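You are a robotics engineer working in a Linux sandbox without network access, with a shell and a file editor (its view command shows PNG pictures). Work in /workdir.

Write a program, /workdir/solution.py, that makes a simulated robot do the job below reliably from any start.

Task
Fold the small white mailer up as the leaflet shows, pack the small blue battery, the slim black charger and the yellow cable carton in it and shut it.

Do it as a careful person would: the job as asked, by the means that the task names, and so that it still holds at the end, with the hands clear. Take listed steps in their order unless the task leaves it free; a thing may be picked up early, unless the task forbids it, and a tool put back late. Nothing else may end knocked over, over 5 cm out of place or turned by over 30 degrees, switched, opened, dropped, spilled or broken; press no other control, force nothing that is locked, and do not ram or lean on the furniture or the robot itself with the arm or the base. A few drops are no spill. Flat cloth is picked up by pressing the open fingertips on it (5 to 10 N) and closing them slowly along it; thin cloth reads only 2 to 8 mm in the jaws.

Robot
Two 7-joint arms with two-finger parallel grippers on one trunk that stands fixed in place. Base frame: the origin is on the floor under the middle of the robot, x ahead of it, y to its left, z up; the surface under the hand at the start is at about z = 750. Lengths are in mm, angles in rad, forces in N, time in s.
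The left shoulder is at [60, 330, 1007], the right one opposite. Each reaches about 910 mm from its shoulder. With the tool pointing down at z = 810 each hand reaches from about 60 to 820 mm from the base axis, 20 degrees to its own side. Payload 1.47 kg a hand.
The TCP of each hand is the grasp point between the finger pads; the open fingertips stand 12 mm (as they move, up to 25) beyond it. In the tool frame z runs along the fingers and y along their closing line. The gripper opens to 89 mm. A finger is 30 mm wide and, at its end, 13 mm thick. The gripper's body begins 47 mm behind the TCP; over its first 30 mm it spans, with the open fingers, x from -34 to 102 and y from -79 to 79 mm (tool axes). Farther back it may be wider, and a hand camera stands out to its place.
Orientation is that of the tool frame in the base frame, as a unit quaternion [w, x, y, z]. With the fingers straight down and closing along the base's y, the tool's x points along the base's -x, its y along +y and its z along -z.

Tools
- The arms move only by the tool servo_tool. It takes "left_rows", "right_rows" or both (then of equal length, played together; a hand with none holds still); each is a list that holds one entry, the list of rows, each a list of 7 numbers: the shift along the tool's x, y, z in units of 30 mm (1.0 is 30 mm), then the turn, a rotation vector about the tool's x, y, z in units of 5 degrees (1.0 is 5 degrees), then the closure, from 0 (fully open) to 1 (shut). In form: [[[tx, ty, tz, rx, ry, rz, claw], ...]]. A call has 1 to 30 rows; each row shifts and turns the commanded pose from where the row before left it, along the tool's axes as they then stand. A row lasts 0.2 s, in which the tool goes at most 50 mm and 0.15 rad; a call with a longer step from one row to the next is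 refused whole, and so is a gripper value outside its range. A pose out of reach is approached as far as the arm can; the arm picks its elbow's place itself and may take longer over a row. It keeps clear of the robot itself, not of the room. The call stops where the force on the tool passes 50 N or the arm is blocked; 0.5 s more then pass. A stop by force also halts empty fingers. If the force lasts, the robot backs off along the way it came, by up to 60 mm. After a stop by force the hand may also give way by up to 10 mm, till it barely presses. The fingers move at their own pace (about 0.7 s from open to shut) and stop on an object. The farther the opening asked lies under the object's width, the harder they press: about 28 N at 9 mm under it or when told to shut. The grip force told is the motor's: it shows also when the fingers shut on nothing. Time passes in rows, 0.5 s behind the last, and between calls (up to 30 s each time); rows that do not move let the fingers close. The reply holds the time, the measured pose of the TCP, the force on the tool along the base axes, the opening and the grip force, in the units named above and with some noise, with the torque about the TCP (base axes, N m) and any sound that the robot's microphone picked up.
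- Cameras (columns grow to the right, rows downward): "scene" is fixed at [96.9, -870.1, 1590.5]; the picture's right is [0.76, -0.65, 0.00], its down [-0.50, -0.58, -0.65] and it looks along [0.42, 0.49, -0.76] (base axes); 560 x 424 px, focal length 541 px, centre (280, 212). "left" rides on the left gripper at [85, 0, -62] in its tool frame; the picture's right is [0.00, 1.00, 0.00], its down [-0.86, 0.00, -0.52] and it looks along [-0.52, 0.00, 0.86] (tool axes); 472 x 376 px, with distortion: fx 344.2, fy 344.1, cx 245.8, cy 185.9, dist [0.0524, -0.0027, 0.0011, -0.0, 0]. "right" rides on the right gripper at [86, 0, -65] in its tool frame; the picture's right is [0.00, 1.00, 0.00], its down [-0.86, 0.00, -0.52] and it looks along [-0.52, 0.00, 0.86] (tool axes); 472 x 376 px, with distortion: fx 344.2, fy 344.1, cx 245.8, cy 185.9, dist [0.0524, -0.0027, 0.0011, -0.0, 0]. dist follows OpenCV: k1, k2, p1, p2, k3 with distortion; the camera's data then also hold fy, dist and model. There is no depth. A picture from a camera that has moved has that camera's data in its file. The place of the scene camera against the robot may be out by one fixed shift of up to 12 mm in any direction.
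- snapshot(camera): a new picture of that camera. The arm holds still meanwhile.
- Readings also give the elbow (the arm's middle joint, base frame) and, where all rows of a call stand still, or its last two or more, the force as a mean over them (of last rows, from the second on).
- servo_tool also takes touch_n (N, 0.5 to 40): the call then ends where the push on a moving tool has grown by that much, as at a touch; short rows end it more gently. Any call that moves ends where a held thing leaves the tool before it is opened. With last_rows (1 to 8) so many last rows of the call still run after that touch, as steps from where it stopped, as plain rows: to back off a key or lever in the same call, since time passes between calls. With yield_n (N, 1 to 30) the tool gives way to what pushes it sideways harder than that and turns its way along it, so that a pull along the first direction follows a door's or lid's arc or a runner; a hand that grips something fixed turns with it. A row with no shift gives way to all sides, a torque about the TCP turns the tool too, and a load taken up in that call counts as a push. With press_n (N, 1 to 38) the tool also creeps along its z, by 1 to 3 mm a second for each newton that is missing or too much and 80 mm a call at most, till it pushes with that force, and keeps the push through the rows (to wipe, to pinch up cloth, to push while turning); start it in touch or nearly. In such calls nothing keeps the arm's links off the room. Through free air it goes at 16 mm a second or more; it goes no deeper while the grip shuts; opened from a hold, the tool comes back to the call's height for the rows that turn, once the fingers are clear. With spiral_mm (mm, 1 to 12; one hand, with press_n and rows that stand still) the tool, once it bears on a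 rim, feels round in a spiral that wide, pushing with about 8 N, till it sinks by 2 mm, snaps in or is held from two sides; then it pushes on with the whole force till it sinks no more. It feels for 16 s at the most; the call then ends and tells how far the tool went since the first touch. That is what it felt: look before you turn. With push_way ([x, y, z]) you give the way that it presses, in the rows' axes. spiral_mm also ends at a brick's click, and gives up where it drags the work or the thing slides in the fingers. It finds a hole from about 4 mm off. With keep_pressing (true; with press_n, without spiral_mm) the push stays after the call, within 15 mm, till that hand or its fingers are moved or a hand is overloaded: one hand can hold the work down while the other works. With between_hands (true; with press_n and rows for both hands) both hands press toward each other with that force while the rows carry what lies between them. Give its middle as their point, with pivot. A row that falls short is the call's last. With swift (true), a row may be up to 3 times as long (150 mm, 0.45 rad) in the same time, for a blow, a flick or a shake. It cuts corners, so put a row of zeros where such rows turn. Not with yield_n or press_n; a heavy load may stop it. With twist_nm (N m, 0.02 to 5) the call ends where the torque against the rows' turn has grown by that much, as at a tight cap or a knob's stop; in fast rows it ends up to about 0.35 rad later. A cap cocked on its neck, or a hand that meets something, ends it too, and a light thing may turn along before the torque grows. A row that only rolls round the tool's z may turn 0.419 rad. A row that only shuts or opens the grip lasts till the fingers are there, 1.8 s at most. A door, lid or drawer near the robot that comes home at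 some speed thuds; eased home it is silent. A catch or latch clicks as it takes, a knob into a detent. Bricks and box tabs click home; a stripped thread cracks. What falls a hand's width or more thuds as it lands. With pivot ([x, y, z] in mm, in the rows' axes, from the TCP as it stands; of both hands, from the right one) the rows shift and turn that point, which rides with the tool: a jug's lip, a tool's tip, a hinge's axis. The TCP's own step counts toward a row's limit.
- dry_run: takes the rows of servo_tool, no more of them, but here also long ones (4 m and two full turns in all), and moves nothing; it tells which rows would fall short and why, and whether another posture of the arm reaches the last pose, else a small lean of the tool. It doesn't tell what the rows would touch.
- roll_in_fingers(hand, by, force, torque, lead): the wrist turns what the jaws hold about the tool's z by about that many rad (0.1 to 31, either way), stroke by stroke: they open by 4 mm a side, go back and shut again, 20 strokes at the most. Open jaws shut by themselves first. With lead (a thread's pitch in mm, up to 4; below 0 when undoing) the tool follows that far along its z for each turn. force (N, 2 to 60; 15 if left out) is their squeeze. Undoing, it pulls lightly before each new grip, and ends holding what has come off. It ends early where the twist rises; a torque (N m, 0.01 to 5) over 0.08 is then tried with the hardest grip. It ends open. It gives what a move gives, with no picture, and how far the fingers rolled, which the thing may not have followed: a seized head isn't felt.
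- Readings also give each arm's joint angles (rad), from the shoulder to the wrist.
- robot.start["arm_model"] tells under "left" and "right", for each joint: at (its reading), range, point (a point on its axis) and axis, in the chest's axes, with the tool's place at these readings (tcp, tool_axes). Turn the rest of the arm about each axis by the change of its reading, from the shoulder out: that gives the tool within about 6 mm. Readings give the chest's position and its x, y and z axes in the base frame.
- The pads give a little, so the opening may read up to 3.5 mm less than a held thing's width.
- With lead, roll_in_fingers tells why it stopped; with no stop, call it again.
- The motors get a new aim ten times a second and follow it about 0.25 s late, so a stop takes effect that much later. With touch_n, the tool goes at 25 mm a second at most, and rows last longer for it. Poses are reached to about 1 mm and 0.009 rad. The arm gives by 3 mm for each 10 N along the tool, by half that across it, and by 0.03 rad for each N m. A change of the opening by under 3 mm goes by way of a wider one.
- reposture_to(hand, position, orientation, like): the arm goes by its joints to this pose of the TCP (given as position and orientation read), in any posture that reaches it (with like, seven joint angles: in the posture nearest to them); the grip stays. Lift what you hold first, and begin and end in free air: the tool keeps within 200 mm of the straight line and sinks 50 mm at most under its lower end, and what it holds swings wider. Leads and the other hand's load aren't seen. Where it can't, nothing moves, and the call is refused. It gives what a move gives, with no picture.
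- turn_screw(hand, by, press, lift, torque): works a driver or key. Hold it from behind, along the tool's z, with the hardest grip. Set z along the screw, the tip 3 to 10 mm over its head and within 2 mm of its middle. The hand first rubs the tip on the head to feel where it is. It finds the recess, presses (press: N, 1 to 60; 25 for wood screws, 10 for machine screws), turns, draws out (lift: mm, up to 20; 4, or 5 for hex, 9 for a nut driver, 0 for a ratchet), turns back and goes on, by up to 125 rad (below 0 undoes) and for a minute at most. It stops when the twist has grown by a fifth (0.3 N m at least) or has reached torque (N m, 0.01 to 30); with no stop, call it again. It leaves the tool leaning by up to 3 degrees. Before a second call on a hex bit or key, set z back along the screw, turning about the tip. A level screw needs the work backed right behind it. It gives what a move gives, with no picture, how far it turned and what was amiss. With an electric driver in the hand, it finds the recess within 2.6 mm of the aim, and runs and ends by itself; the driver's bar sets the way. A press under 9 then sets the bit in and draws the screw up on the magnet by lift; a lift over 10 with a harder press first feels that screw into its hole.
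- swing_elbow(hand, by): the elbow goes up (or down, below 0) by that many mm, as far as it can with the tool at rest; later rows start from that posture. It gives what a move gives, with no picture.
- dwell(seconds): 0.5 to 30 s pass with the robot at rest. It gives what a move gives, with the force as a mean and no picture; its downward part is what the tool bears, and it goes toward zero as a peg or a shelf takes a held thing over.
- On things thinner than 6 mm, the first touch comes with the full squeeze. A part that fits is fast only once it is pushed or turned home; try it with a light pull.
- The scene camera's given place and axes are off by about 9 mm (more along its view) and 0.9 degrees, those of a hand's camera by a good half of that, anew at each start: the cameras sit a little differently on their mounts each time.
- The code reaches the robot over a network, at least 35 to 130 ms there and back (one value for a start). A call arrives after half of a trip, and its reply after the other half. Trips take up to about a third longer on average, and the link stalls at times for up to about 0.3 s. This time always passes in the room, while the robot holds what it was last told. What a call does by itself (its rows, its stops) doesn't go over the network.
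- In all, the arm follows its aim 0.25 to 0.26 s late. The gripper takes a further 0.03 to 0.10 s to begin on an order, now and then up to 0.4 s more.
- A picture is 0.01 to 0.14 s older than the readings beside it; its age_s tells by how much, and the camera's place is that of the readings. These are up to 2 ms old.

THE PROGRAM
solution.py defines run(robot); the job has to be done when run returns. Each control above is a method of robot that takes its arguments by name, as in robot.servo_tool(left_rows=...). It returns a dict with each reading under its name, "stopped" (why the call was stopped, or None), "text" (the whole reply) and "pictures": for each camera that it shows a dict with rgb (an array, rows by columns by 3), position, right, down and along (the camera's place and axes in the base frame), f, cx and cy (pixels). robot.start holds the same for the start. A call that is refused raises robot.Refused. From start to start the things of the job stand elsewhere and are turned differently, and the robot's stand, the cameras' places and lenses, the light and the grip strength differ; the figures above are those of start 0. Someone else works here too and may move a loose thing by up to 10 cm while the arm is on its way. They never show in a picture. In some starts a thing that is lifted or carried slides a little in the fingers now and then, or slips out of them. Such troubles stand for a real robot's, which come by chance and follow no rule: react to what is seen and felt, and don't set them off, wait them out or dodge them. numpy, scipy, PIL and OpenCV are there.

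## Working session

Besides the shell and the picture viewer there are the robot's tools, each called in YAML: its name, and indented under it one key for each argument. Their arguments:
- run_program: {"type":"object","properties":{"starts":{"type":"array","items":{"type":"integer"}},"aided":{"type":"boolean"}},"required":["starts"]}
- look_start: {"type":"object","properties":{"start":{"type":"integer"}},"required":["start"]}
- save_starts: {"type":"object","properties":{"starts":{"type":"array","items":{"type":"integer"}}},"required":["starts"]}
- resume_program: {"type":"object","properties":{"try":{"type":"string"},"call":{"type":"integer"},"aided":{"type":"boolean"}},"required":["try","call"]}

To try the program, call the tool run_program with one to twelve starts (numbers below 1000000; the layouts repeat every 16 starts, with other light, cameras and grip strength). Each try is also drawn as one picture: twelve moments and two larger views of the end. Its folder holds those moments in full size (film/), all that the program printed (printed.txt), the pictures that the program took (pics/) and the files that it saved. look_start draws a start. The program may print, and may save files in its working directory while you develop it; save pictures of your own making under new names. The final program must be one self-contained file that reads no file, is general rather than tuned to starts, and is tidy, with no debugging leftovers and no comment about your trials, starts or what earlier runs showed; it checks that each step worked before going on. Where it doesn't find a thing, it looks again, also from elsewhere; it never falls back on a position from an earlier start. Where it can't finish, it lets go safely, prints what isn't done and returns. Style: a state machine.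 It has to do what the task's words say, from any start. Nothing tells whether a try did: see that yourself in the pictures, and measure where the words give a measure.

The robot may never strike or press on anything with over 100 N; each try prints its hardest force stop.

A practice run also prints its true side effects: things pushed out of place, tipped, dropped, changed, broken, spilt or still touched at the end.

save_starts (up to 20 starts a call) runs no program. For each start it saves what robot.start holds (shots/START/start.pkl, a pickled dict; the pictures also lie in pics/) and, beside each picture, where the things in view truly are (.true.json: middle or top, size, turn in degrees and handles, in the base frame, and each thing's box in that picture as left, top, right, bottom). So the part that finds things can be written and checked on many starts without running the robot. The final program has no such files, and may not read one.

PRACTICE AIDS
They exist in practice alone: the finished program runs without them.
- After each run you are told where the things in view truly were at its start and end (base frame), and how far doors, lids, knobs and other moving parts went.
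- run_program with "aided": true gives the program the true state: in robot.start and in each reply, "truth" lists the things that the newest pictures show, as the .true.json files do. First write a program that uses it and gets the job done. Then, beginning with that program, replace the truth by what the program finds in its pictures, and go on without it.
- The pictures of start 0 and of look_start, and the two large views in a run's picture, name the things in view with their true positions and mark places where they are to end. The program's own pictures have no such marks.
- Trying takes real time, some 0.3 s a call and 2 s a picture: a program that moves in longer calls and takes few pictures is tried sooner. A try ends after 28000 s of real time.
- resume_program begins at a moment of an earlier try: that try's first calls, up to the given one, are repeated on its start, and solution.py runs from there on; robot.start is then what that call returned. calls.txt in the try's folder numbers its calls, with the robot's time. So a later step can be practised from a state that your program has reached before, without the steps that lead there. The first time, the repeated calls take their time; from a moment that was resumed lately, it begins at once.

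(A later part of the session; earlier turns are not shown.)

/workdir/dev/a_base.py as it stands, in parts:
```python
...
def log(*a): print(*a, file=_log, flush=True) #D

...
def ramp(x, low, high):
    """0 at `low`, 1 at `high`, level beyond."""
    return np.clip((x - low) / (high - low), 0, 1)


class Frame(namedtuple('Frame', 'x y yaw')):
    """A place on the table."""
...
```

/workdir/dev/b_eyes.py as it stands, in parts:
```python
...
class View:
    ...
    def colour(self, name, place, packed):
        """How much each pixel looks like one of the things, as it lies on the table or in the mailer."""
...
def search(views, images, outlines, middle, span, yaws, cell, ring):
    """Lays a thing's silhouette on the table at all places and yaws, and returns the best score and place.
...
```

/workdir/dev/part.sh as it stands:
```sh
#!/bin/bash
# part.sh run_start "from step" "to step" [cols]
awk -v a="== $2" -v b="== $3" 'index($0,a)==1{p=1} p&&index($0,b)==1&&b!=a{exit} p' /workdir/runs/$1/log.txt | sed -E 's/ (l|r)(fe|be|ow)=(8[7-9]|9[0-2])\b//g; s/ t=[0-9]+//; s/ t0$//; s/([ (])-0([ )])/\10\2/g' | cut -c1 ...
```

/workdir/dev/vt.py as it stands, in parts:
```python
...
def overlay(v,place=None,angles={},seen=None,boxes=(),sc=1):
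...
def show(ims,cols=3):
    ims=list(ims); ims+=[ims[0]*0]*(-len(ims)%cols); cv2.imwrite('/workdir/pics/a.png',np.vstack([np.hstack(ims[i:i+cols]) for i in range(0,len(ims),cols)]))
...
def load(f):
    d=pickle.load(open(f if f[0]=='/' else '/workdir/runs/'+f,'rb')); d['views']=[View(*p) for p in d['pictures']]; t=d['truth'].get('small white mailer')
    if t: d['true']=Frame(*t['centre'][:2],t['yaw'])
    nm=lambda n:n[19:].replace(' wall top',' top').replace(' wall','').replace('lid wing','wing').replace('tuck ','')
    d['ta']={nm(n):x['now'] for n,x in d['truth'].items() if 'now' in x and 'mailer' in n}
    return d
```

```bash
cd /workdir; for k in aloft over low; do grep -H "\] $k " runs/06[78]_*/log.txt | grep -v 'fw=1' | sed -E 's/runs\/(...)_start/\1_/; s/\/log.txt:\[[0-9]+\]//; s/ t=[0-9]+//; s/ (bw|fw|l|tf)=[0-9]+//g; s/ (l|r)(fe|be|ow)=(8[7-9]|9[0-2])\b//g' > /tmp/$k; done; awk '{print $1, $NF}' /tmp/aloft | tr '\n' ' '; echo; python3 - <<'E'
import re
for k in ('over','low'):
    print(k)
    for l in open('/tmp/'+k):
        hs=re.findall(r'([lr])\(([-\d ]+)\)F\(([-\d ]+)\)w([\d.]+)',l)
        w=[h for h in hs if float(h[3])>20]
        if not w: continue
        h=w[0][0]
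        print(l.split()[0],h,w[0][1],'|',w[0][2],'|',w[0][3],' '.join(x for x in l.split() if re.match(h+r'(iw|wt|ow|fe|be)=',x)), re.search(r'M\(.*?\)',l).group(0)) if k=='low' else None
E
```

```text
067_18 t9 067_18 t10 067_19 t10 067_19 t10 067_20 t10 067_20 t10 067_21 t10 067_21 t10 067_22 t9 067_22 t10 067_26 t10 067_26 t10 067_27 t10 067_27 t10 067_29 t9 067_29 t9 068_32 t10 068_32 t10 068_33 t9 068_33 t10 068_38 t10 068_38 t10 068_39 t4 068_40 t9 068_40 t10 068_41 t9 068_41 t10 068_43 t9 068_43 t10 068_44 t9 068_44 t10 068_47 t10 068_47 t9 068_47 t10 
over
low
067_18 l -70 -12 9 | -0 0 3 | 41.7 liw=54 lwt=98 M(1 -0 1)
067_18 r 71 -12 9 | 0 0 4 | 41.1 riw=55 rwt=97 M(1 -1 1)
067_19 l -71 -12 10 | -0 -0 3 | 41.0 liw=54 lwt=98 M(2 -0 1)
067_19 r 71 -11 11 | 4 2 3 | 42.2 rbe=95 rfe=94 riw=52 rwt=97 M(2 0 1)
067_20 l -70 -12 10 | 0 -0 3 | 40.9 lfe=93 liw=61 lwt=91 M(1 -0 1)
067_20 r 70 -11 10 | 2 -1 4 | 40.7 rfe=94 riw=59 rwt=92 M(1 -1 1)
067_21 l -71 -11 10 | -0 -1 3 | 40.6 liw=54 lwt=97 M(-0 -0 1)
067_21 r 70 -12 9 | 1 2 3 | 41.4 riw=54 rwt=97 M(0 -0 1)
067_22 l -70 -11 11 | -0 -1 4 | 41.6 liw=53 lwt=98 M(1 1 1)
067_22 r 70 -12 8 | -1 -0 0 | 41.1 riw=52 rwt=98 M(0 -0 2)
067_26 l -71 -12 9 | 0 -0 3 | 41.5 lfe=93 liw=62 lwt=90 M(-1 -0 1)
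067_26 r 70 -12 9 | 0 -1 0 | 42.3 riw=59 rwt=90 M(1 -0 2)
067_27 l -71 -11 10 | 0 -1 2 | 41.1 liw=53 lwt=98 M(1 -1 2)
067_27 r 70 -11 9 | 0 -0 2 | 41.4 riw=54 rwt=97 M(1 0 1)
067_29 l -69 -12 9 | -1 -0 3 | 41.2 liw=54 lwt=97 M(1 -1 1)
067_29 r 70 -12 9 | -0 -1 4 | 41.0 riw=54 rwt=97 M(-0 -1 1)
068_32 l -70 -12 10 | -2 1 5 | 41.2 lfe=94 liw=53 lwt=98 M(-0 -1 1)
068_32 r 67 -10 20 | 3 -6 27 | 47.8 rbe=95 rfe=95 riw=51 rwt=95 M(2 -1 1)
068_33 l -70 -12 9 | 0 -1 2 | 40.7 lfe=93 liw=52 lwt=97 M(-1 -0 2)
068_33 r 70 -11 11 | 3 -1 5 | 41.4 rfe=93 riw=51 rwt=97 M(2 -0 1)
068_38 l -71 -11 10 | 0 0 3 | 40.6 lfe=94 liw=54 lwt=96 M(-1 -0 1)
068_38 r 70 -12 10 | 3 -0 4 | 41.6 rfe=94 riw=54 rwt=96 M(1 -0 1)
068_39 l -69 -12 9 | 0 0 0 | 41.0 lfe=96 M(2 1 2)
068_40 l -71 -12 10 | -2 1 4 | 41.2 lbe=93 lfe=94 liw=54 lwt=96 M(-2 -1 1)
068_40 r 71 -11 9 | 3 1 4 | 41.3 rbe=94 rfe=94 riw=53 rwt=97 M(1 -1 1)
068_41 l -71 -10 12 | -3 -1 4 | 41.5 liw=53 lwt=95 M(-2 0 1)
068_41 r 74 -11 8 | 7 -0 6 | 34.7 rbe=94 rfe=94 riw=61 rwt=94 M(1 -0 2)
068_43 l -70 -12 9 | 1 -2 0 | 42.1 liw=56 lwt=94 M(-1 1 3)
068_43 r 71 -12 9 | 4 -0 5 | 41.6 rbe=95 rfe=95 riw=57 rwt=94 M(1 -0 1)
068_44 l -70 -12 10 | -3 -1 5 | 40.2 lbe=95 lfe=95 liw=55 lwt=95 M(-0 -1 1)
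068_44 r 70 -11 12 | 3 -1 4 | 41.6 riw=52 rwt=96 M(1 0 1)
068_47 l -71 -11 9 | -3 0 3 | 41.7 lbe=95 lfe=95 liw=61 lwt=91 M(-1 -0 1)
068_47 r 70 -13 9 | 0 0 3 | 41.6 rbe=94 rfe=94 riw=59 rwt=92 M(1 -0 1)
```

```bash
cd /workdir; python3 - <<'E'
import re,glob,collections,numpy as np
D=collections.defaultdict(list)
for f in sorted(glob.glob('runs/068_*/log.txt')):
    step=None;prev=''
    for l in open(f):
        if l.startswith('=='): step=l[3:].split(' cpu')[0]
        m=re.search(r'look share ([\d.]+) moved \((.*?)\).*err \((.*?)\)',l)
        if m:
            D[step,'held' if ' held ' in prev else 'free'].append([float(m.group(1))]+[float(x) for x in m.group(3).split()]+[float(x) for x in m.group(2).split()])
        if l.startswith('['): prev=l
np.set_printoptions(precision=1,suppress=True)
for k,v in D.items():
    v=np.array(v); print(k,len(v),'share min %.2f'%v[:,0].min(),'err mean',v[:,1:4].mean(0),'sd',v[:,1:4].std(0),'max',abs(v[:,1:4]).max(0), 'err before', (v[:,1]-v[:,4]).mean().round(1),(v[:,1]-v[:,4]).std().round(1))
E
dev/part.sh 068_start43 "pack the charger" "zzz" 170 | head -34 | sed -E 's/ (bw|fw|liw|riw|lwt|rwt|l|lw|llw)=[0-9]+//g'
```

```text
('find the mailer', 'free') 10 share min 0.97 err mean [-0.1 -0.1  0.1] sd [0.8 0.6 0.3] max [1.7 1.1 0.5] err before -0.1 0.8
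('fold the front wall', 'free') 10 share min 0.82 err mean [0.1 0.3 0.2] sd [2.  1.3 0.3] max [3.4 2.4 0.6] err before -0.1 0.8
('fold the front wall', 'held') 10 share min 0.78 err mean [-0.6  0.6  0.1] sd [1.8 1.3 0.3] max [4.1 2.3 0.5] err before 0.0 2.0
('break the back crease', 'free') 10 share min 0.83 err mean [-0.2  0.4  0.2] sd [1.7 1.5 0.4] max [2.8 2.6 0.8] err before -0.8 1.9
('fold the back wall', 'free') 20 share min 0.85 err mean [-0.2 -1.5  0.1] sd [1.4 1.7 0.3] max [2.6 3.9 0.6] err before -0.2 2.2
('fold the right ears', 'free') 10 share min 0.71 err mean [0.9 0.9 0.1] sd [1.5 0.8 0.3] max [2.7 2.6 0.5] err before -0.2 1.6
('fold the right ears', 'held') 10 share min 0.76 err mean [-3.1  1.3  0.1] sd [0.6 1.1 0.2] max [4.4 2.4 0.4] err before 1.0 1.8
('fold the left ears', 'free') 10 share min 0.78 err mean [-0.3 -0.9 -0.1] sd [0.9 0.9 0.2] max [1.7 2.4 0.4] err before 0.7 1.5
('fold the left ears', 'held') 10 share min 0.75 err mean [2.2 1.8 0.2] sd [0.4 1.  0.3] max [2.6 4.  0.8] err before 0.2 1.2
('fold the left side', 'held') 19 share min 0.81 err mean [1.7 1.2 0.2] sd [0.7 0.8 0.2] max [2.9 3.  0.6] err before 1.0 1.5
('fold the right side', 'free') 12 share min 0.75 err mean [-1.3 -0.5  0.2] sd [0.9 1.1 0.4] max [2.6 3.2 0.9] err before -0.2 1.2
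('fold the right side', 'held') 12 share min 0.85 err mean [-2.2  0.9  0.6] sd [0.6 1.  0.3] max [3.5 2.2 1. ] err before -1.3 1.2
('pack the charger', 'free') 14 share min 0.83 err mean [-0.3 -2.   0.4] sd [0.7 1.2 0.4] max [1.3 3.9 1. ] err before -0.8 1.1
('pack the cable carton', 'free') 14 share min 0.82 err mean [-0.3 -2.1  0.3] sd [0.5 2.1 0.4] max [1.2 6.2 0.9] err before -0.4 0.6
('pack the battery', 'free') 14 share min 0.80 err mean [ 1.1 -3.1  0.2] sd [0.9 3.1 0.3] max [2.1 7.8 0.7] err before 0.5 1.0
('fold the left wing', 'free') 5 share min 0.86 err mean [-1.8  1.1  0.3] sd [0.4 1.1 0.5] max [2.3 2.7 1.1] err before 1.2 1.0
('fold the left wing', 'held') 5 share min 0.86 err mean [1.4 1.7 0.1] sd [0.1 1.3 0.7] max [1.6 3.8 1. ] err before -1.0 0.9
('fold the right wing', 'free') 5 share min 0.91 err mean [ 0.7  1.2 -0. ] sd [0.6 1.6 0.4] max [1.3 3.7 0.6] err before -0.9 0.6
('fold the right wing', 'held') 5 share min 0.84 err mean [-2.4  1.3  0.4] sd [0.6 0.9 0.2] max [3.  2.8 0.7] err before 0.6 0.8
('fold the flap', 'held') 5 share min 0.88 err mean [-2.3  1.7 -0.2] sd [0.4 0.5 0.5] max [2.7 2.4 0.8] err before -2.2 0.4
('fold the left side', 'free') 9 share min 0.87 err mean [-0.4 -1.9  0. ] sd [0.3 1.  0.3] max [0.7 3.4 0.5] err before -3.1 9.4
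== pack the charger cpu 43
[200] released l(-52 -60 100)F(0 0 0)w41.8 M(2 -1 1) y-0
   [208] saw small blue battery 0.86 [707.0, 208.0, 18.0] err -1 0 1
   [208] saw slim black charger 0.79 [729.0, -271.0, 44.0] err 1 1 -4
   [208] saw yellow cable carton 0.89 [795.0, -386.0, 99.0] err 0 1 -2
drag slim black charger [ 729. -271.   44.] [ 737. -226.   44.] 12.75 [-2, 42]
   [213] saw slim black charger 0.79 [728.0, -272.0, 45.0] err 0 0 -2
[219] dragged r(266 299 24)F(2 0 9) M(2 -1 1) y-0
grasp slim black charger 21 135
   [224] saw slim black charger 0.80 [734.0, -226.0, 46.0] err 1 1 -2
[227] gripped r(256 285 5)F(0 -0 0)w36.2 M(2 -1 1) y-0
   [230] look share 0.98 moved (1.0 -2.1 0.4) at [436.0, 17.0, 273.0] {'front': 86, 'back': 85, 'lid': 1, 'tipped': 0} err (-1.3 -1.3 0.6)
[232] down r(-19 5 7)F(0 -0 -1)w36.2 M(1 1 1) y-1
   [235] look share 0.94 moved (-1.2 -0.6 -0.2) at [435.0, 18.0, 272.0] {'front': 86, 'back': 84, 'lid': 3, 'tipped': 0} err (-0.4 -2.0 0.4)
   [235] saw slim black charger 0.82 [441.0, 69.0, 93.0] err 1 2 0
packed [-51.   8.   1.]
== pack the cable carton cpu 56
drag yellow cable carton [ 795. -386.   99.] [ 640. -329.   99.] 2.7258204110342117 [-3, 53]
   [241] saw yellow cable carton 0.96 [794.0, -389.0, 102.0] err -1 -2 1
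[247] dragged r(368 199 25)F(1 4 11) M(0 2 1) y-0
grasp yellow cable carton 12 12
   [250] saw yellow cable carton 0.68 [636.0, -327.0, 108.0] err -2 2 7
[253] gripped r(356 186 7)F(0 0 -0)w39.7 M(0 2 1) y-0
   [256] look share 0.82 moved (-0.2 -1.2 -0.1) at [434.0, 18.0, 272.0] {'front': 86, 'back': 83, 'lid': 3, 'tipped': 0} err (-0.6 -3.2 0.4)
[258] down r(14 4 8)F(-1 0 0)w39.7 M(1 3 1) y-0
   [261] look share 0.97 moved (0.2 -0.6 -0.0) at [433.0, 18.0, 272.0] {'front': 86, 'back': 82, 'lid': 4, 'tipped': 0} err (-0.4 -3.7 0.4)
   [261] saw yellow cable carton 0.75 [435.0, -31.0, 96.0] err -1 0 4
packed [49. -0.  4.]
== pack the battery cpu 63
grasp small blue battery 37 108
   [266] saw small blue battery 0.84 [707.0, 211.0, 18.0] err -1 3 1
[269] gripped l(-182 282 10)F(0 0 -1)w55.5 M(0 4 1) y-0
   [272] look share 0.90 moved (0.5 -2.9 -0.0) at [430.0, 18.0, 272.0] {'front': 86, 'back': 82, 'lid': 3, 'tipped': 0} err (0.2 -6.6 0.3)
[274] down l(-3 2 45)F(0 -0 0)w55.5 M(0 7 1) y-0
```

```bash
cd /workdir; grep -v hardest runs/068_start47/log.txt | awk '/== pack the battery/{p=1} p' | head -14 | cut -c1-120; ls runs/068_start47/*.pkl | tail -12 | tr '\n' ' '; ls runs/068_start43/pics | tail -40 | tr '\n' ' '; cat dev/vi.py | head -50
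```

```text
== pack the battery cpu 69
grasp small blue battery 107 67
   [291] saw small blue battery 0.43 [534.0, 261.0, 156.0] err 0 -0 -1
TROUBLE the small blue battery is not where it was
[291] trouble t=626 l(-281 209 136)F(-0 -1 -1)w78.9 r(220 9 245)F(-0 0 -0) lbe=89 llw=6 rbe=89 rfe=89 riw=87 row=90 rwt=
== pack the battery cpu 70
   [301] saw small blue battery 0.86 [535.0, 260.0, 158.0] err 1 -1 0
grasp small blue battery 107 67
   [306] saw small blue battery 0.42 [535.0, 262.0, 158.0] err 1 1 0
TROUBLE the small blue battery is not where it was
[306] trouble t=654 l(-282 209 139)F(-1 -0 -0)w78.8 r(219 11 246)F(-0 -0 -0) bw=84 lbe=89 liw=89 llw=6 low=90 lwt=90 rbe
== pack the battery cpu 73
   [316] saw small blue battery 0.86 [534.0, 260.0, 158.0] err 0 -1 0
grasp small blue battery 107 67
runs/068_start47/look_200.pkl runs/068_start47/look_207.pkl runs/068_start47/look_256.pkl runs/068_start47/look_261.pkl runs/068_start47/look_281.pkl runs/068_start47/look_286.pkl runs/068_start47/seek_238.pkl runs/068_start47/seek_301.pkl runs/068_start47/seek_316.pkl runs/068_start47/seek_331.pkl runs/068_start47/seek_346.pkl runs/068_start47/survey_011.pkl 290_right.json 290_right.png 297_right.json 297_right.png 302_right.json 302_right.png 308_left.json 308_left.png 314_left.json 314_left.png 330_left.json 330_left.png 331_right.json 331_right.png 336_left.json 336_left.png 347_left.json 347_left.png 348_right.json 348_right.png 351_left.json 351_left.png 358_left.json 358_left.png 369_left.json 369_left.png 370_right.json 370_right.png 373_left.json 373_left.png 380_left.json 380_left.png 393_left.json 393_left.png 394_right.json 394_right.png 397_left.json 397_left.png 404_left.json 404_left.png """vi.py glob [show] : item finding on closer/seek/inside pictures"""
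import sys; exec(open('/workdir/dev/vt.py').read())
from multiprocessing import Pool
TH={t.name:t for t in (BATTERY,CHARGER,CARTON)}
def err(p,t): return p.x-t['centre'][0],p.y-t['centre'][1],wrap(2*(p.yaw-t['yaw']))/2
def one(f):
    d=load(f); out=[]
    if 'closer' in f:
        th=TH[d['thing']]; s,p=Eyes.find_thing(d['views'],th,Frame(*d['frame']),45); out.append(('closer',th.colour,f[14:-4],0,s,*err(p,d['truth'][th.name]),p))
    elif 'seek' in f:
        for th in TH.values():
            t=d['truth'].get(th.name)
            if not t or t['centre'][0]<d['frame'][0]+60 and abs(t['centre'][1]-d['frame'][1])<90: continue
            (s,p),k=max((Eyes.find_thing([v],th,(d['edge']+230,v.eye[1]),300),k) for k,v in enumerate(d['views'])); out.append(('seek',th.colour,f[14:-4],k,s,*err(p,t),p))
    elif abs(d['true'].local(d['views'][0].eye)[0])<30 and d['angles'].get('right outer') and not d['angles'].get('flap') and abs(d['hands'][d['views'][0].hand][2]-45)>12:
        for th in TH.values():
            t=d['truth'].get(th.name)
            if t and norm(d['true'].local(vec(*t['centre']))[:2])<70 and t['centre'][2]<790:
                s,p=Eyes.find_thing(d['views'],th,d['true'],70,packed=True); out.append(('inside',th.colour,f[14:-4],0,s,*err(p,t),p))
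    return out
if __name__=='__main__':
    cv2.setNumThreads(1); kinds=sys.argv[2].split(',') if len(sys.argv)>2 else ('closer','seek','look')
    R=sum(Pool(2).map(one,sorted(f for k in kinds for f in glob.glob('/workdir/runs/'+sys.argv[1]+f'/{k}_*.pkl')),1),[]); bad=[]
    for k in sorted({r[:2] for r in R}):
        r=[x for x in R if x[:2]==k]; a=np.array([x[4:8] for x in r]); E=np.hypot(a[:,1],a[:,2])+abs(a[:,3])/2
        print(k,len(r),'score mean %.2f'%a[:,0].mean(),'low',np.sort(a[:,0])[:3].round(2),'err median %.1f'%np.median(E),'high',np.sort(E)[-3:].round(1))
        bad+=[(e+max(0,.6-x[4])*30,x) for e,x in zip(E,r)]
    ims=[]
    for _,x in sorted(bad,key=lambda b:-b[0])[:8]:
        d=load(x[2]+'.pkl'); v=d['views'][x[3]]; th=[t for t in TH.values() if t.colour==x[1]][0]; im=overlay(v,boxes=[(th,x[8])],sc=2)
        c=np.clip((2*v.project(vec(*d['truth'][th.name]['centre']))).astype(int),(175,150),(944-175,752-150)); im=im[c[1]-150:c[1]+150,c[0]-175:c[0]+175].copy()
        cv2.putText(im,f'{x[2][9:]} {x[4]:.2f} '+' '.join('%.0f'%q for q in x[5:8]),(4,14),0,.5,(0,255,255),1); ims.append(im)
    show(ims,4)
```

```bash
cd /workdir; dev/part.sh 068_start43 "pack the battery" "zzz" 190 | sed -E 's/ (bw|fw|liw|riw|lwt|rwt|l|lw|llw)=[0-9]+//g' | cut -c1-150| head -40; cat dev/vt.py | head -40; sed -n '272,280p' runs/068_start43/calls.txt
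```

```text
== pack the battery cpu 63
grasp small blue battery 37 108
   [266] saw small blue battery 0.84 [707.0, 211.0, 18.0] err -1 3 1
[269] gripped l(-182 282 10)F(0 0 -1)w55.5 M(0 4 1) y-0
   [272] look share 0.90 moved (0.5 -2.9 -0.0) at [430.0, 18.0, 272.0] {'front': 86, 'back': 82, 'lid': 3, 'tipped': 0} err (0.2 -6.6 0.3)
[274] down l(-3 2 45)F(0 -0 0)w55.5 M(0 7 1) y-0
TROUBLE something is in the way of the small blue battery
[278] trouble l(-183 286 10)F(-1 0 -2)w55.5 r(217 15 246)F(1 0 0) M(0 7 1) y-0
== pack the battery cpu 66
   [288] saw small blue battery 0.87 [708.0, 211.0, 18.0] err -1 0 0
grasp small blue battery 36 108
   [293] saw small blue battery 0.83 [708.0, 214.0, 18.0] err -1 3 0
[296] gripped l(-182 285 7)F(0 0 -2)w54.5 M(0 7 1) y-0
   POSTURE [  33.   19.    0.   82.   11.   96. -145.] [ 24.  15.  -1.  91.   2.  69. -15.]
TROUBLE the arm stopped (stopped (left hand): the held thing left the tool; the commanded pose is now the measured one)
[298] trouble l(-76 163 244)F(1 0 1) r(219 9 248)F(0 0 -0) M(0 7 1) y-0
== pack the battery cpu 69
   [304] saw small blue battery 0.85 [647.0, 156.0, 99.0] err 0 1 0
grasp small blue battery 13 -171
   [307] saw small blue battery 0.84 [644.0, 155.0, 99.0] err -3 0 0
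[310] gripped l(-127 219 7)F(0 0 -1)w54.8 M(0 7 1) y-0
   [313] look share 0.85 moved (-0.0 -1.1 -0.3) at [429.0, 18.0, 272.0] {'front': 86, 'back': 81, 'lid': 2, 'tipped': 0} err (0.2 -7.8 0.1)
[315] down l(-1 2 43)F(1 1 0)w54.8 M(0 8 1) y-0
TROUBLE something is in the way of the small blue battery
[317] trouble l(-130 220 8)F(0 -1 -1)w54.8 r(217 10 245)F(0 0 -1) M(0 8 1) y-0
== pack the battery cpu 73
   [325] saw small blue battery 0.85 [644.0, 155.0, 100.0] err -1 0 2
grasp small blue battery 11 -170
   [328] saw small blue battery 0.84 [644.0, 156.0, 99.0] err -1 1 0
[331] gripped l(-132 219 9)F(0 0 -2)w54.8 M(0 8 1) y-0
   [334] look share 0.86 moved (-0.0 0.6 0.1) at [430.0, 18.0, 272.0] {'front': 86, 'back': 82, 'lid': 2, 'tipped': 0} err (0.2 -7.2 0.2)
[336] down l(-5 2 43)F(-1 0 1)w54.8 M(0 7 1) y-0
   ODD 337 ['heard: thud', 'stopped in row 16 (left hand): the held thing left the tool; the commanded pose is now the measured one'] 
TROUBLE something is in the way of the small blue battery
[340] trouble l(-129 220 21)F(0 -0 1) r(222 7 244)F(0 0 -0) M(0 7 1) y-0
== pack the battery cpu 77
   [348] saw small blue battery 0.87 [611.0, 161.0, 86.0] err 0 0 0
grasp small blue battery 16 -5
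   [351] saw small blue battery 0.84 [613.0, 162.0, 84.0] err 2 1 -1
[354] gripped l(-137 189 11)F(0 -0 -2)w55.0 M(0 7 1) y-0
"""offline vision tests"""
import sys,os,glob,json,time,types; os.makedirs('/tmp/mock',exist_ok=True); os.chdir('/tmp/mock')
exec(open('/workdir/dev/a_base.py').read()+open('/workdir/dev/b_eyes.py').read())
def pic(f):
    c=json.load(open(f[:-4]+'.json')); c['rgb']=cv2.imread(f)[:,:,::-1].copy(); return c
def truth(i):
    T={}
    for f in glob.glob(f'/workdir/shots/{i%16}/pics/*.true.json'):
        t=json.load(open(f)); T.update({x['name']:x for x in (t if isinstance(t,list) else t['things'])})
    return T
def V(e,f):
    h='left' if 'left' in os.path.basename(f) else 'right'; return View(h,pic(f),e.mount[h])
def overlay(v,place=None,angles={},seen=None,boxes=(),sc=1):
    im=cv2.resize(np.ascontiguousarray(v.picture['rgb'][:,:,::-1]),None,fx=sc,fy=sc,interpolation=cv2.INTER_CUBIC); P=lambda p:np.round(((v.project(p)+.5)*sc-.5)*8).astype('i4')
    if place:
        for o,n in folded(angles).values(): cv2.polylines(im,[P(place.world(o+n*1.4))],True,(0,0,255),1,shift=3)
    for t,pl in boxes:
        cv2.polylines(im,[P(pl.world(np.array([(x*t.width/2,y*t.length/2,t.height) for x,y in((-1,-1),(1,-1),(1,1),(-1,1))])))],True,(255,0,255),1,shift=3)
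    if seen:
        for q in seen[2]: cv2.circle(im,tuple(np.round((q+.5)*sc-.5).astype(int)),1,(0,255,0),-1)
    return im
def show(ims,cols=3):
    ims=list(ims); ims+=[ims[0]*0]*(-len(ims)%cols); cv2.imwrite('/workdir/pics/a.png',np.vstack([np.hstack(ims[i:i+cols]) for i in range(0,len(ims),cols)]))
import pickle
def load(f):
    d=pickle.load(open(f if f[0]=='/' else '/workdir/runs/'+f,'rb')); d['views']=[View(*p) for p in d['pictures']]; t=d['truth'].get('small white mailer')
    if t: d['true']=Frame(*t['centre'][:2],t['yaw'])
    nm=lambda n:n[19:].replace(' wall top',' top').replace(' wall','').replace('lid wing','wing').replace('tuck ','')
    d['ta']={nm(n):x['now'] for n,x in d['truth'].items() if 'now' in x and 'mailer' in n}
    return d
272 595.3 s snapshot
273 598.5 s servo_tool
274 601.4 s servo_tool
275 603.3 s servo_tool
276 608.9 s reposture_to
277 611.0 s servo_tool
278 612.6 s servo_tool
279 614.3 s servo_tool
280 616.2 s servo_tool
```

```bash
cd /workdir; cat > /tmp/v.py <<'E'
exec(open('/workdir/dev/vt.py').read())
ims=[]
for f in ('068_start43/look_261','068_start43/look_272','068_start43/look_313'):
    d=load(f+'.pkl'); v=d['views'][0]; ims.append(overlay(v,Frame(*d['frame']),d['angles']))
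    print({k:(t['centre'],t['yaw'],t.get('tilt')) for k,t in d['truth'].items() if 'mailer' not in k and any(x in k for x in('battery','charger','carton'))}, {k:d['ta'].get(k) for k in ('back','lid','front')})
d=load('068_start47/closer_291.pkl'); v=d['views'][0]; ims.append(overlay(v))
c=v.colour('blue',Frame(*d['frame']),False); ims.append(cv2.cvtColor((255*c).astype('u1'),cv2.COLOR_GRAY2BGR))
ims.append(cv2.cvtColor((255*ramp(v.pale,.86,.74)).astype('u1'),cv2.COLOR_GRAY2BGR)); print(v.level)
show(ims)
E
python3 /tmp/v.py
```

```text
{'small blue battery': ([708.0, 208.0, 759.0], 17.0, 0), 'slim black charger': ([443.0, 48.0, 771.0], 176.0, 90), 'yellow cable carton': ([436.0, -31.0, 761.0], 92.0, 0), 'slim white toothbrush carton': ([989.0, -248.0, 762.0], -91.0, 0)} {'back': 84.9, 'lid': 0.8, 'front': 85.7}
{'small blue battery': ([453.0, 19.0, 1008.0], 92.0, 30), 'slim black charger': ([443.0, 48.0, 771.0], 176.0, 90), 'yellow cable carton': ([436.0, -31.0, 761.0], 92.0, 0), 'slim white toothbrush carton': ([989.0, -248.0, 762.0], -91.0, 0)} {'back': 84.9, 'lid': 0.8, 'front': 85.7}
{'small blue battery': ([453.0, 17.0, 1009.0], -88.0, 30), 'slim black charger': ([443.0, 48.0, 771.0], -92.0, 90), 'yellow cable carton': ([436.0, -31.0, 761.0], 92.0, 0), 'slim white toothbrush carton': ([989.0, -248.0, 762.0], -91.0, 0)} {'back': 84.9, 'lid': 0.8, 'front': 85.7}
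96.03916931152344
```

View /workdir/pics/a.png

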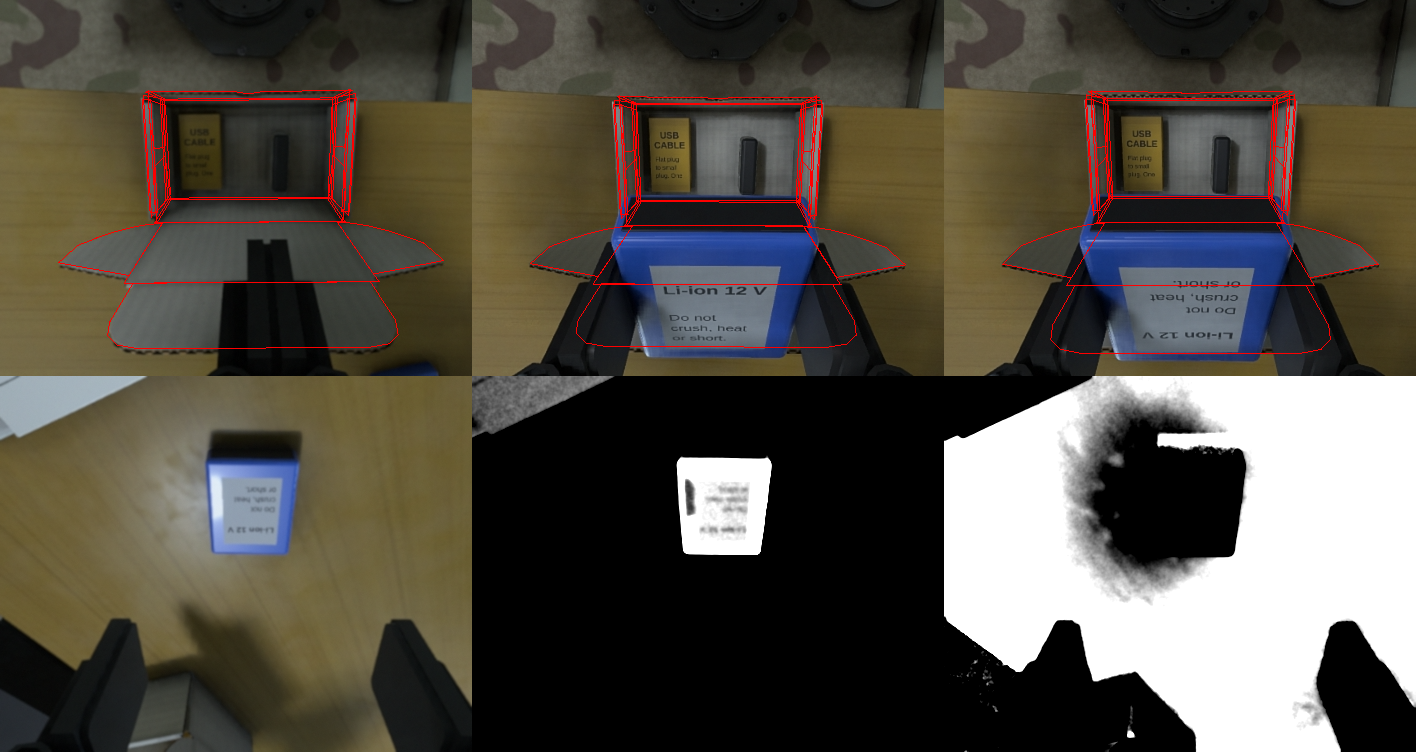

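```bash
cd /workdir; cat dev/mock.py | head -70; cat dev/mockall.sh; cat dev/x2.py | head -40; python3 - <<'E'
import pickle,numpy as np
s=pickle.load(open('/workdir/shots/15/start.pkl','rb')); print(np.round(s['arm_model']['left']['range'],2).tolist())
E
```

```text
"""kinematic replay of solution.py with perfect sight. usage: mock.py start [first call] [last call] ['[calls]' az el]"""
import sys,os,pickle,importlib.util,glob,json; sys.path.insert(0,'/workdir/dev')
import numpy as np, geo
from geo import *
os.makedirs('/tmp/mock',exist_ok=True); os.chdir('/tmp/mock')
sp=importlib.util.spec_from_file_location('sol','/workdir/solution.py'); sol=importlib.util.module_from_spec(sp); sp.loader.exec_module(sol)
HS=('left','right')
EDGE=[280,382,280,284,280,325,390,210,335,375,305,375,300,265,265,280]
LEAF=[(530,-375),(625,-395),(520,-335),(500,-405),(495,-255),(555,-355),(600,-285),(425,-235),(545,-420),(600,-245),(510,-320),(610,-440),(540,-255),(505,-400),(505,-440),(500,-410)]
class Fake:
    class Refused(Exception): pass
    def __init__(s,n):
        s.start=pickle.load(open(f'/workdir/shots/{n}/start.pkl','rb')); s.rec=[]; s.t=0; s.n=n; s.T={}; s.swings=0
        for f in glob.glob(f'/workdir/shots/{n}/pics/*.true.json'):
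            t=json.load(open(f)); s.T.update({x['name']:x for x in (t if isinstance(t,list) else t['things'])})
        s.P={h:(V(*s.start[h+'_position']),Rot.from_quat(np.roll(s.start[h+'_orientation'],-1)).as_matrix(),0.) for h in HS}
        s.q={h:np.array(s.start[h+'_joint angles']) for h in HS}; s.arm={h:sol.Arm(s.start['arm_model'][h],s.start['chest position']) for h in HS}
    def reply(s,**kw):
        r=dict(text='',stopped=None,clock=round(s.t,1),pictures={})
        for h in HS:
            p,R,c=s.P[h]; r.update({h+'_position':p,h+'_orientation':np.roll(Rot.from_matrix(R).as_quat(),1),h+'_width':max(2.8,88.9*(1-c)),h+'_ft_force':[0,0,0],h+'_torque':[0,0,0],h+'_gripper_force':0,h+'_joint angles':s.q[h],h+'_elbow':s.arm[h].elbow(s.q[h])})
        return {**r,**kw}
    def solve(s,h,q,p,R):
        A=s.arm[h]; lo,hi=A.model['range'].T; q=q.copy()
        for it in range(14):
            at,axes,_,J=A.forward(q); e=np.r_[(p-at)/300,sol.logm(R@axes.T)]
            if np.linalg.norm(e)<2e-4: break
            free=np.ones(7,bool); d=np.zeros(7)
            for k in range(4):
                Jf=J[:,free]; d[free]=Jf.T@np.linalg.solve(Jf@Jf.T+(1e-4 if free.all() else 1e-3)*np.eye(6),e-J[:,~free]@d[~free])
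                bad=free&((q+d<lo)|(q+d>hi))
                if not bad.any(): break
                d[bad]=np.clip(q+d,lo,hi)[bad]-q[bad]; free&=~bad
            q=q+d*min(1,.15/max(1e-9,abs(d).max()))
        return q
    def reposture_to(s,hand,position,orientation,like):
        b=sol.BOT; A=s.arm[hand]; q0=s.q[hand]; goal=V(*position),Rot.from_quat(np.roll(orientation,-1)).as_matrix(); q1=s.solve(hand,np.array(like),*goal); s.swings+=1; seq=[]
        n=max(2,int(abs(q1-q0).max()/.18))
        for t in np.arange(1,n+1)/n:
            q=s.q[hand]=q0+t*(q1-q0); s.P[hand]=(*A.forward(q)[:2],s.P[hand][2]); seq.append((dict(s.P),{hand:(q,np.linalg.norm(s.P[hand][0]-goal[0])*(t==1))},dict(s.q)))
        return s.record(seq,False,'*')
    def servo_tool(s,left_rows=None,right_rows=None,**kw):
        b=sol.BOT; rows=dict(left=left_rows,right=right_rows); n=len((left_rows or right_rows)[0]); seq=[]
        hit=kw.get('touch_n')==2.5
        if hit: n=max(1,n-4)
        for i in range(n):
            info={}
            for h in HS:
                if not rows[h]: continue
                w=rows[h][0][i]; p,R,c=s.P[h]
                assert 30*np.linalg.norm(w[:3])<=50 and np.radians(5*np.linalg.norm(w[3:6]))<=.15 and 0<=w[6]<=1,('row too long',w)
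                s.P[h]=(p+R@V(*w[:3])*30,R@Rot.from_rotvec(np.radians(V(*w[3:6])*5)).as_matrix(),w[6])
                q=s.solve(h,s.q[h],*s.P[h][:2]); e=np.linalg.norm(s.arm[h].forward(q)[0]-s.P[h][0]); s.q[h]=q; info[h]=(q.copy(),e)
            seq.append((dict(s.P),info,dict(s.q)))
        return s.record(seq,hit)
    def record(s,seq,hit,mark=''):
        b=sol.BOT; s.t+=.2*len(seq)+.6; fr=b.frame if b.frame!=sol.BASE else s.place('small white mailer')
        s.rec.append(dict(seq=seq,gone=set(s.job.packed),o=fr.origin,F=fr.axes,card=dict(b.card),tag=mark,t=s.t,fn=next(f.f_code.co_name for f in frames_up() if 'self' in f.f_locals and type(f.f_locals['self']).__name__=='Job' and f.f_code.co_name not in('own','travel'))))
        return s.reply(stopped='touch' if hit else None)
    def place(s,name): t=s.T[name]; return sol.Frame(*t['centre'][:2],t['yaw'])
def frames_up():
    f=sys._getframe()
    while f: yield f; f=f.f_back
def patch(f):
    E=sol.Eyes; J={}
    init=sol.Job.__init__
    def ji(s,r): init(s,r); J['j']=f.job=s
    sol.Job.__init__=ji
    E.view=lambda s,h,reply=None: type('V',(),dict(eye=(0,0,0)))
    E.fit=lambda s,v,fr,a,**k:(fr,a,1.)
#!/bin/bash
# usage: [STOP=..] mockall.sh starts...
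cd /workdir; printf '%s\n' "$@" | xargs -P2 -I{} sh -c 'OMP_NUM_THREADS=1 OPENBLAS_NUM_THREADS=1 python3 dev/mock.py {} > /tmp/m{}.txt 2>&1'
for n in "$@"; do echo "--- $n"; grep -v "^The mailer" /tmp/m$n.txt | grep -vE "^[0-9]+ fold_front_wall (over|down) t[0-9]+ hh-?[0-9]+$|132 t[0-9]+ l:tf/body4$" | cut -c1-140; done

def begin(robot, held=None, **angles):
    job = Job(robot); hands = job.hands
    for h in HANDS: job.eyes.view(h)
    t = hands.truth['small white mailer']; hands.frame = Frame(*t['centre'][:2], t['yaw']); job.home = hands.frame; job.edge = t['centre'][0] - 70
    job.angles = angles
    if held: job.held = Hold(held, Stance(SIDE[held], 50, 8.5, 0, 7, 4), vec(hands.tip(held)[0], -CREASE - .6, 0))
    hands.say('begin')
    return job

def run(robot):
    job = begin(robot, LEFT); hands = job.hands; hand = RIGHT
    hands.claw[hand] = claw_for(41)
    at = lambda width, z: tip_at((min(90.5 - width / 2, SIDE_WALL), -12, z), grip(270), width)
    for width, z in ((34, 10), (27, 10), (20, 10), (16, 9.5), (12.5, 9), (9.4, 8.3), (6.3, 7.6), (3.2, 7), (0, 6.5), (0, 6.5)):
        job.own(hand, at(width, z)); hands.say(f'sq {width}')
    for width in (3.2, 6.4, 9.6, 12.8, 16, 26):
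        job.own(hand, at(width, 6.5)); hands.say(f'sq {width}')
    job.own(hand, *(tip_at((SIDE_WALL - 2, -12, z), grip(270), 30) for z in (8, 8, 37, 80)))
    job.seat_tab(hand)
[[-3.05, 3.05], [-2.02, 2.06], [-3.05, 3.05], [-0.05, 3.16], [-3.05, 3.05], [-1.66, 3.11], [-3.05, 3.05]]
```

```bash
cd /workdir; sed -n 70,200p dev/mock.py
```

```text
    E.fit=lambda s,v,fr,a,**k:(fr,a,1.)
    E.find_mailer=lambda s,v,a,near=None:(near or f.place('small white mailer'),a,1.)
    E.table_edge=lambda s,v,y:EDGE[f.n]; E.stands_out=lambda *a:0
    def ft(s,v,t,near,span,packed=False):
        if packed: fr=J['j'].hands.frame; return 1.,sol.Frame(*fr.world(V({'black':-53,'yellow':51,'blue':0}[t.colour],3,0))[:2],fr.yaw)
        return 1.,(near if span<100 else f.place(t.name))
    E.find_thing=ft
def report(f,first=0,last=9999,lim=5,brief=False):
    lx,ly=LEAF[f.n]
    for k,c in enumerate(f.rec):
        if not first<=k+1<=last: continue
        nx=f.rec[min(k+1,len(f.rec)-1)]; hh=999; worst={}; j7={}; err=0; n=len(c['seq']); lim_=set(); ey=0; aa=999; sh=999; leaf=999; j6=9; item=999; sl=0
        for i,(P,info,Q) in enumerate(c['seq']):
            t=(i+1)/n; ang={a:c['card'].get(a,0)*(1-t)+nx['card'].get(a,0)*t for a in {*c['card'],*nx['card']}}
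            L={h:(c['F'].T@(P[h][0]-c['o']),c['F'].T@P[h][1],P[h][2]) for h in HS}
            if np.linalg.norm(L['left'][0]-L['right'][0])<300 and (i%2==n%2-1 or i==n-1): hh=min(hh,handhand(L['left'],L['right']))
            A=[]
            for h in HS:
                pt=f.arm[h].forward(Q[h])[2]; w=P[h][0]-247*P[h][1][:,2]; A.append(np.linspace([pt[3],pt[5]],[pt[5],w],6).reshape(-1,3))
                sh=min(sh,*(np.linalg.norm((w-x)[:2]) for x in sol.SHOULDER.values()))
            aa=min(aa,np.linalg.norm(A[0][:,None]-A[1],axis=2).min())
            for h in info:
                leaf=min(leaf,sol.clearance(*P[h][:2],88.9*(1-P[h][2]),[(sol.BASE,(lx+90*z/265,-2000,0),(lx+180-90*z/265,ly,z+25)) for z in range(0,265,30)]))
                gone=c['gone']; obs=[(f.place(t.name),(-t.width/2,-t.length/2,0),(t.width/2,t.length/2,t.height)) for t in (sol.BATTERY,sol.CHARGER,sol.CARTON) if t not in gone]
                if obs and c['fn'] not in ('pick','drag_clear','land'): item=min(item,sol.clearance(*P[h][:2],88.9*(1-P[h][2]),obs))
                if brief and (i%2 or L[h][0][2]>300): continue
                for d,a,g in near(L[h],ang,lim):
                    if (P[h][2]>.99 or brief) and g[:3] in ('pad','bac','hee','lin') and (brief or a in ('fw','base','table','lfe','lbe','rfe','rbe')): continue
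                    key=h[0]+':'+a+'/'+g.rstrip('0123456789+-'); worst[key]=min(worst.get(key,99),d)
            for h,(q,e) in info.items():
                j7[h[0]]=max(j7.get(h[0],0),round(np.degrees(q[6])),key=abs); err=max(err,e); rg=f.arm[h].m['range'] if hasattr(f.arm[h],'m') else f.arm[h].model['range']; lim_.update({h[0]+str(i+1) for i in range(6) if not rg[i,0]+.02<q[i]<rg[i,1]-.02}); ey=max(ey,f.arm[h].elbow(q)[1]); j6=min(j6,q[5])
        o=[x for x in ['hh%.0f'%hh if hh<(15 if brief else 50) else '',*['%sj7=%d'%x for x in j7.items() if abs(x[1])>174],'REACH%.0f'%err if err>2 else '','LIM%s'%lim_ if lim_ else '','EY%.0f'%ey if ey>420 else '','AA%.0f'%aa if aa<125 else '','SH%.0f'%sh if sh<190 else '','LEAF%.0f'%leaf if leaf<15 else '','slack%.0f'%sl if sl>110 else '','ITEM%.0f'%item if item<8 else '','j6=%.2f'%j6 if j6<.1 else '',*['%s%.0f'%x for x in sorted(worst.items(),key=lambda x:x[1])[:4]]] if x]
        o=[x for x in o if not (brief and (c['fn']=='swing_in' and x[2:5] in ('lfe','rfe','lbe','rbe','llw','rlw') or c['fn']=='roll_over' and ('tf/kn' in x or x=='hh15')))]
        if o or not brief: print(k+1,c['fn'],c['tag'],'t%.0f'%c['t'],*o)
def pics(f,calls,az=-60,el=25):
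    ims=[]
    for k in calls:
        c=f.rec[k-1]; P=c['seq'][-1][0]; nx=f.rec[min(k,len(f.rec)-1)]
        ims.append(draw(nx['card'],[(c['F'].T@(P[h][0]-c['o']),c['F'].T@P[h][1],P[h][2]) for h in HS],az,el)); cv2.putText(ims[-1],str(k),(5,20),0,.7,(255,255,0),2)
    save('a',ims,min(4,len(ims)))
if __name__=='__main__':
    a=sys.argv; f=Fake(int(a[1])); patch(f); sol.STOP=os.environ.get('STOP'); sol.run(f); print('calls',len(f.rec),'t %.0f'%f.t,'swings',f.swings,'max j1,j3',{h:np.degrees(abs(np.array([x[2][h] for c in f.rec for x in c['seq']])).max(0)[[0,2,3]]).round().tolist() for h in HS})
    if len(a)>4: pics(f,eval(a[4]),*map(float,a[5:]))
    elif len(a)>2: report(f,int(a[2]),int(a[3]))
    else: report(f,brief=True)
```

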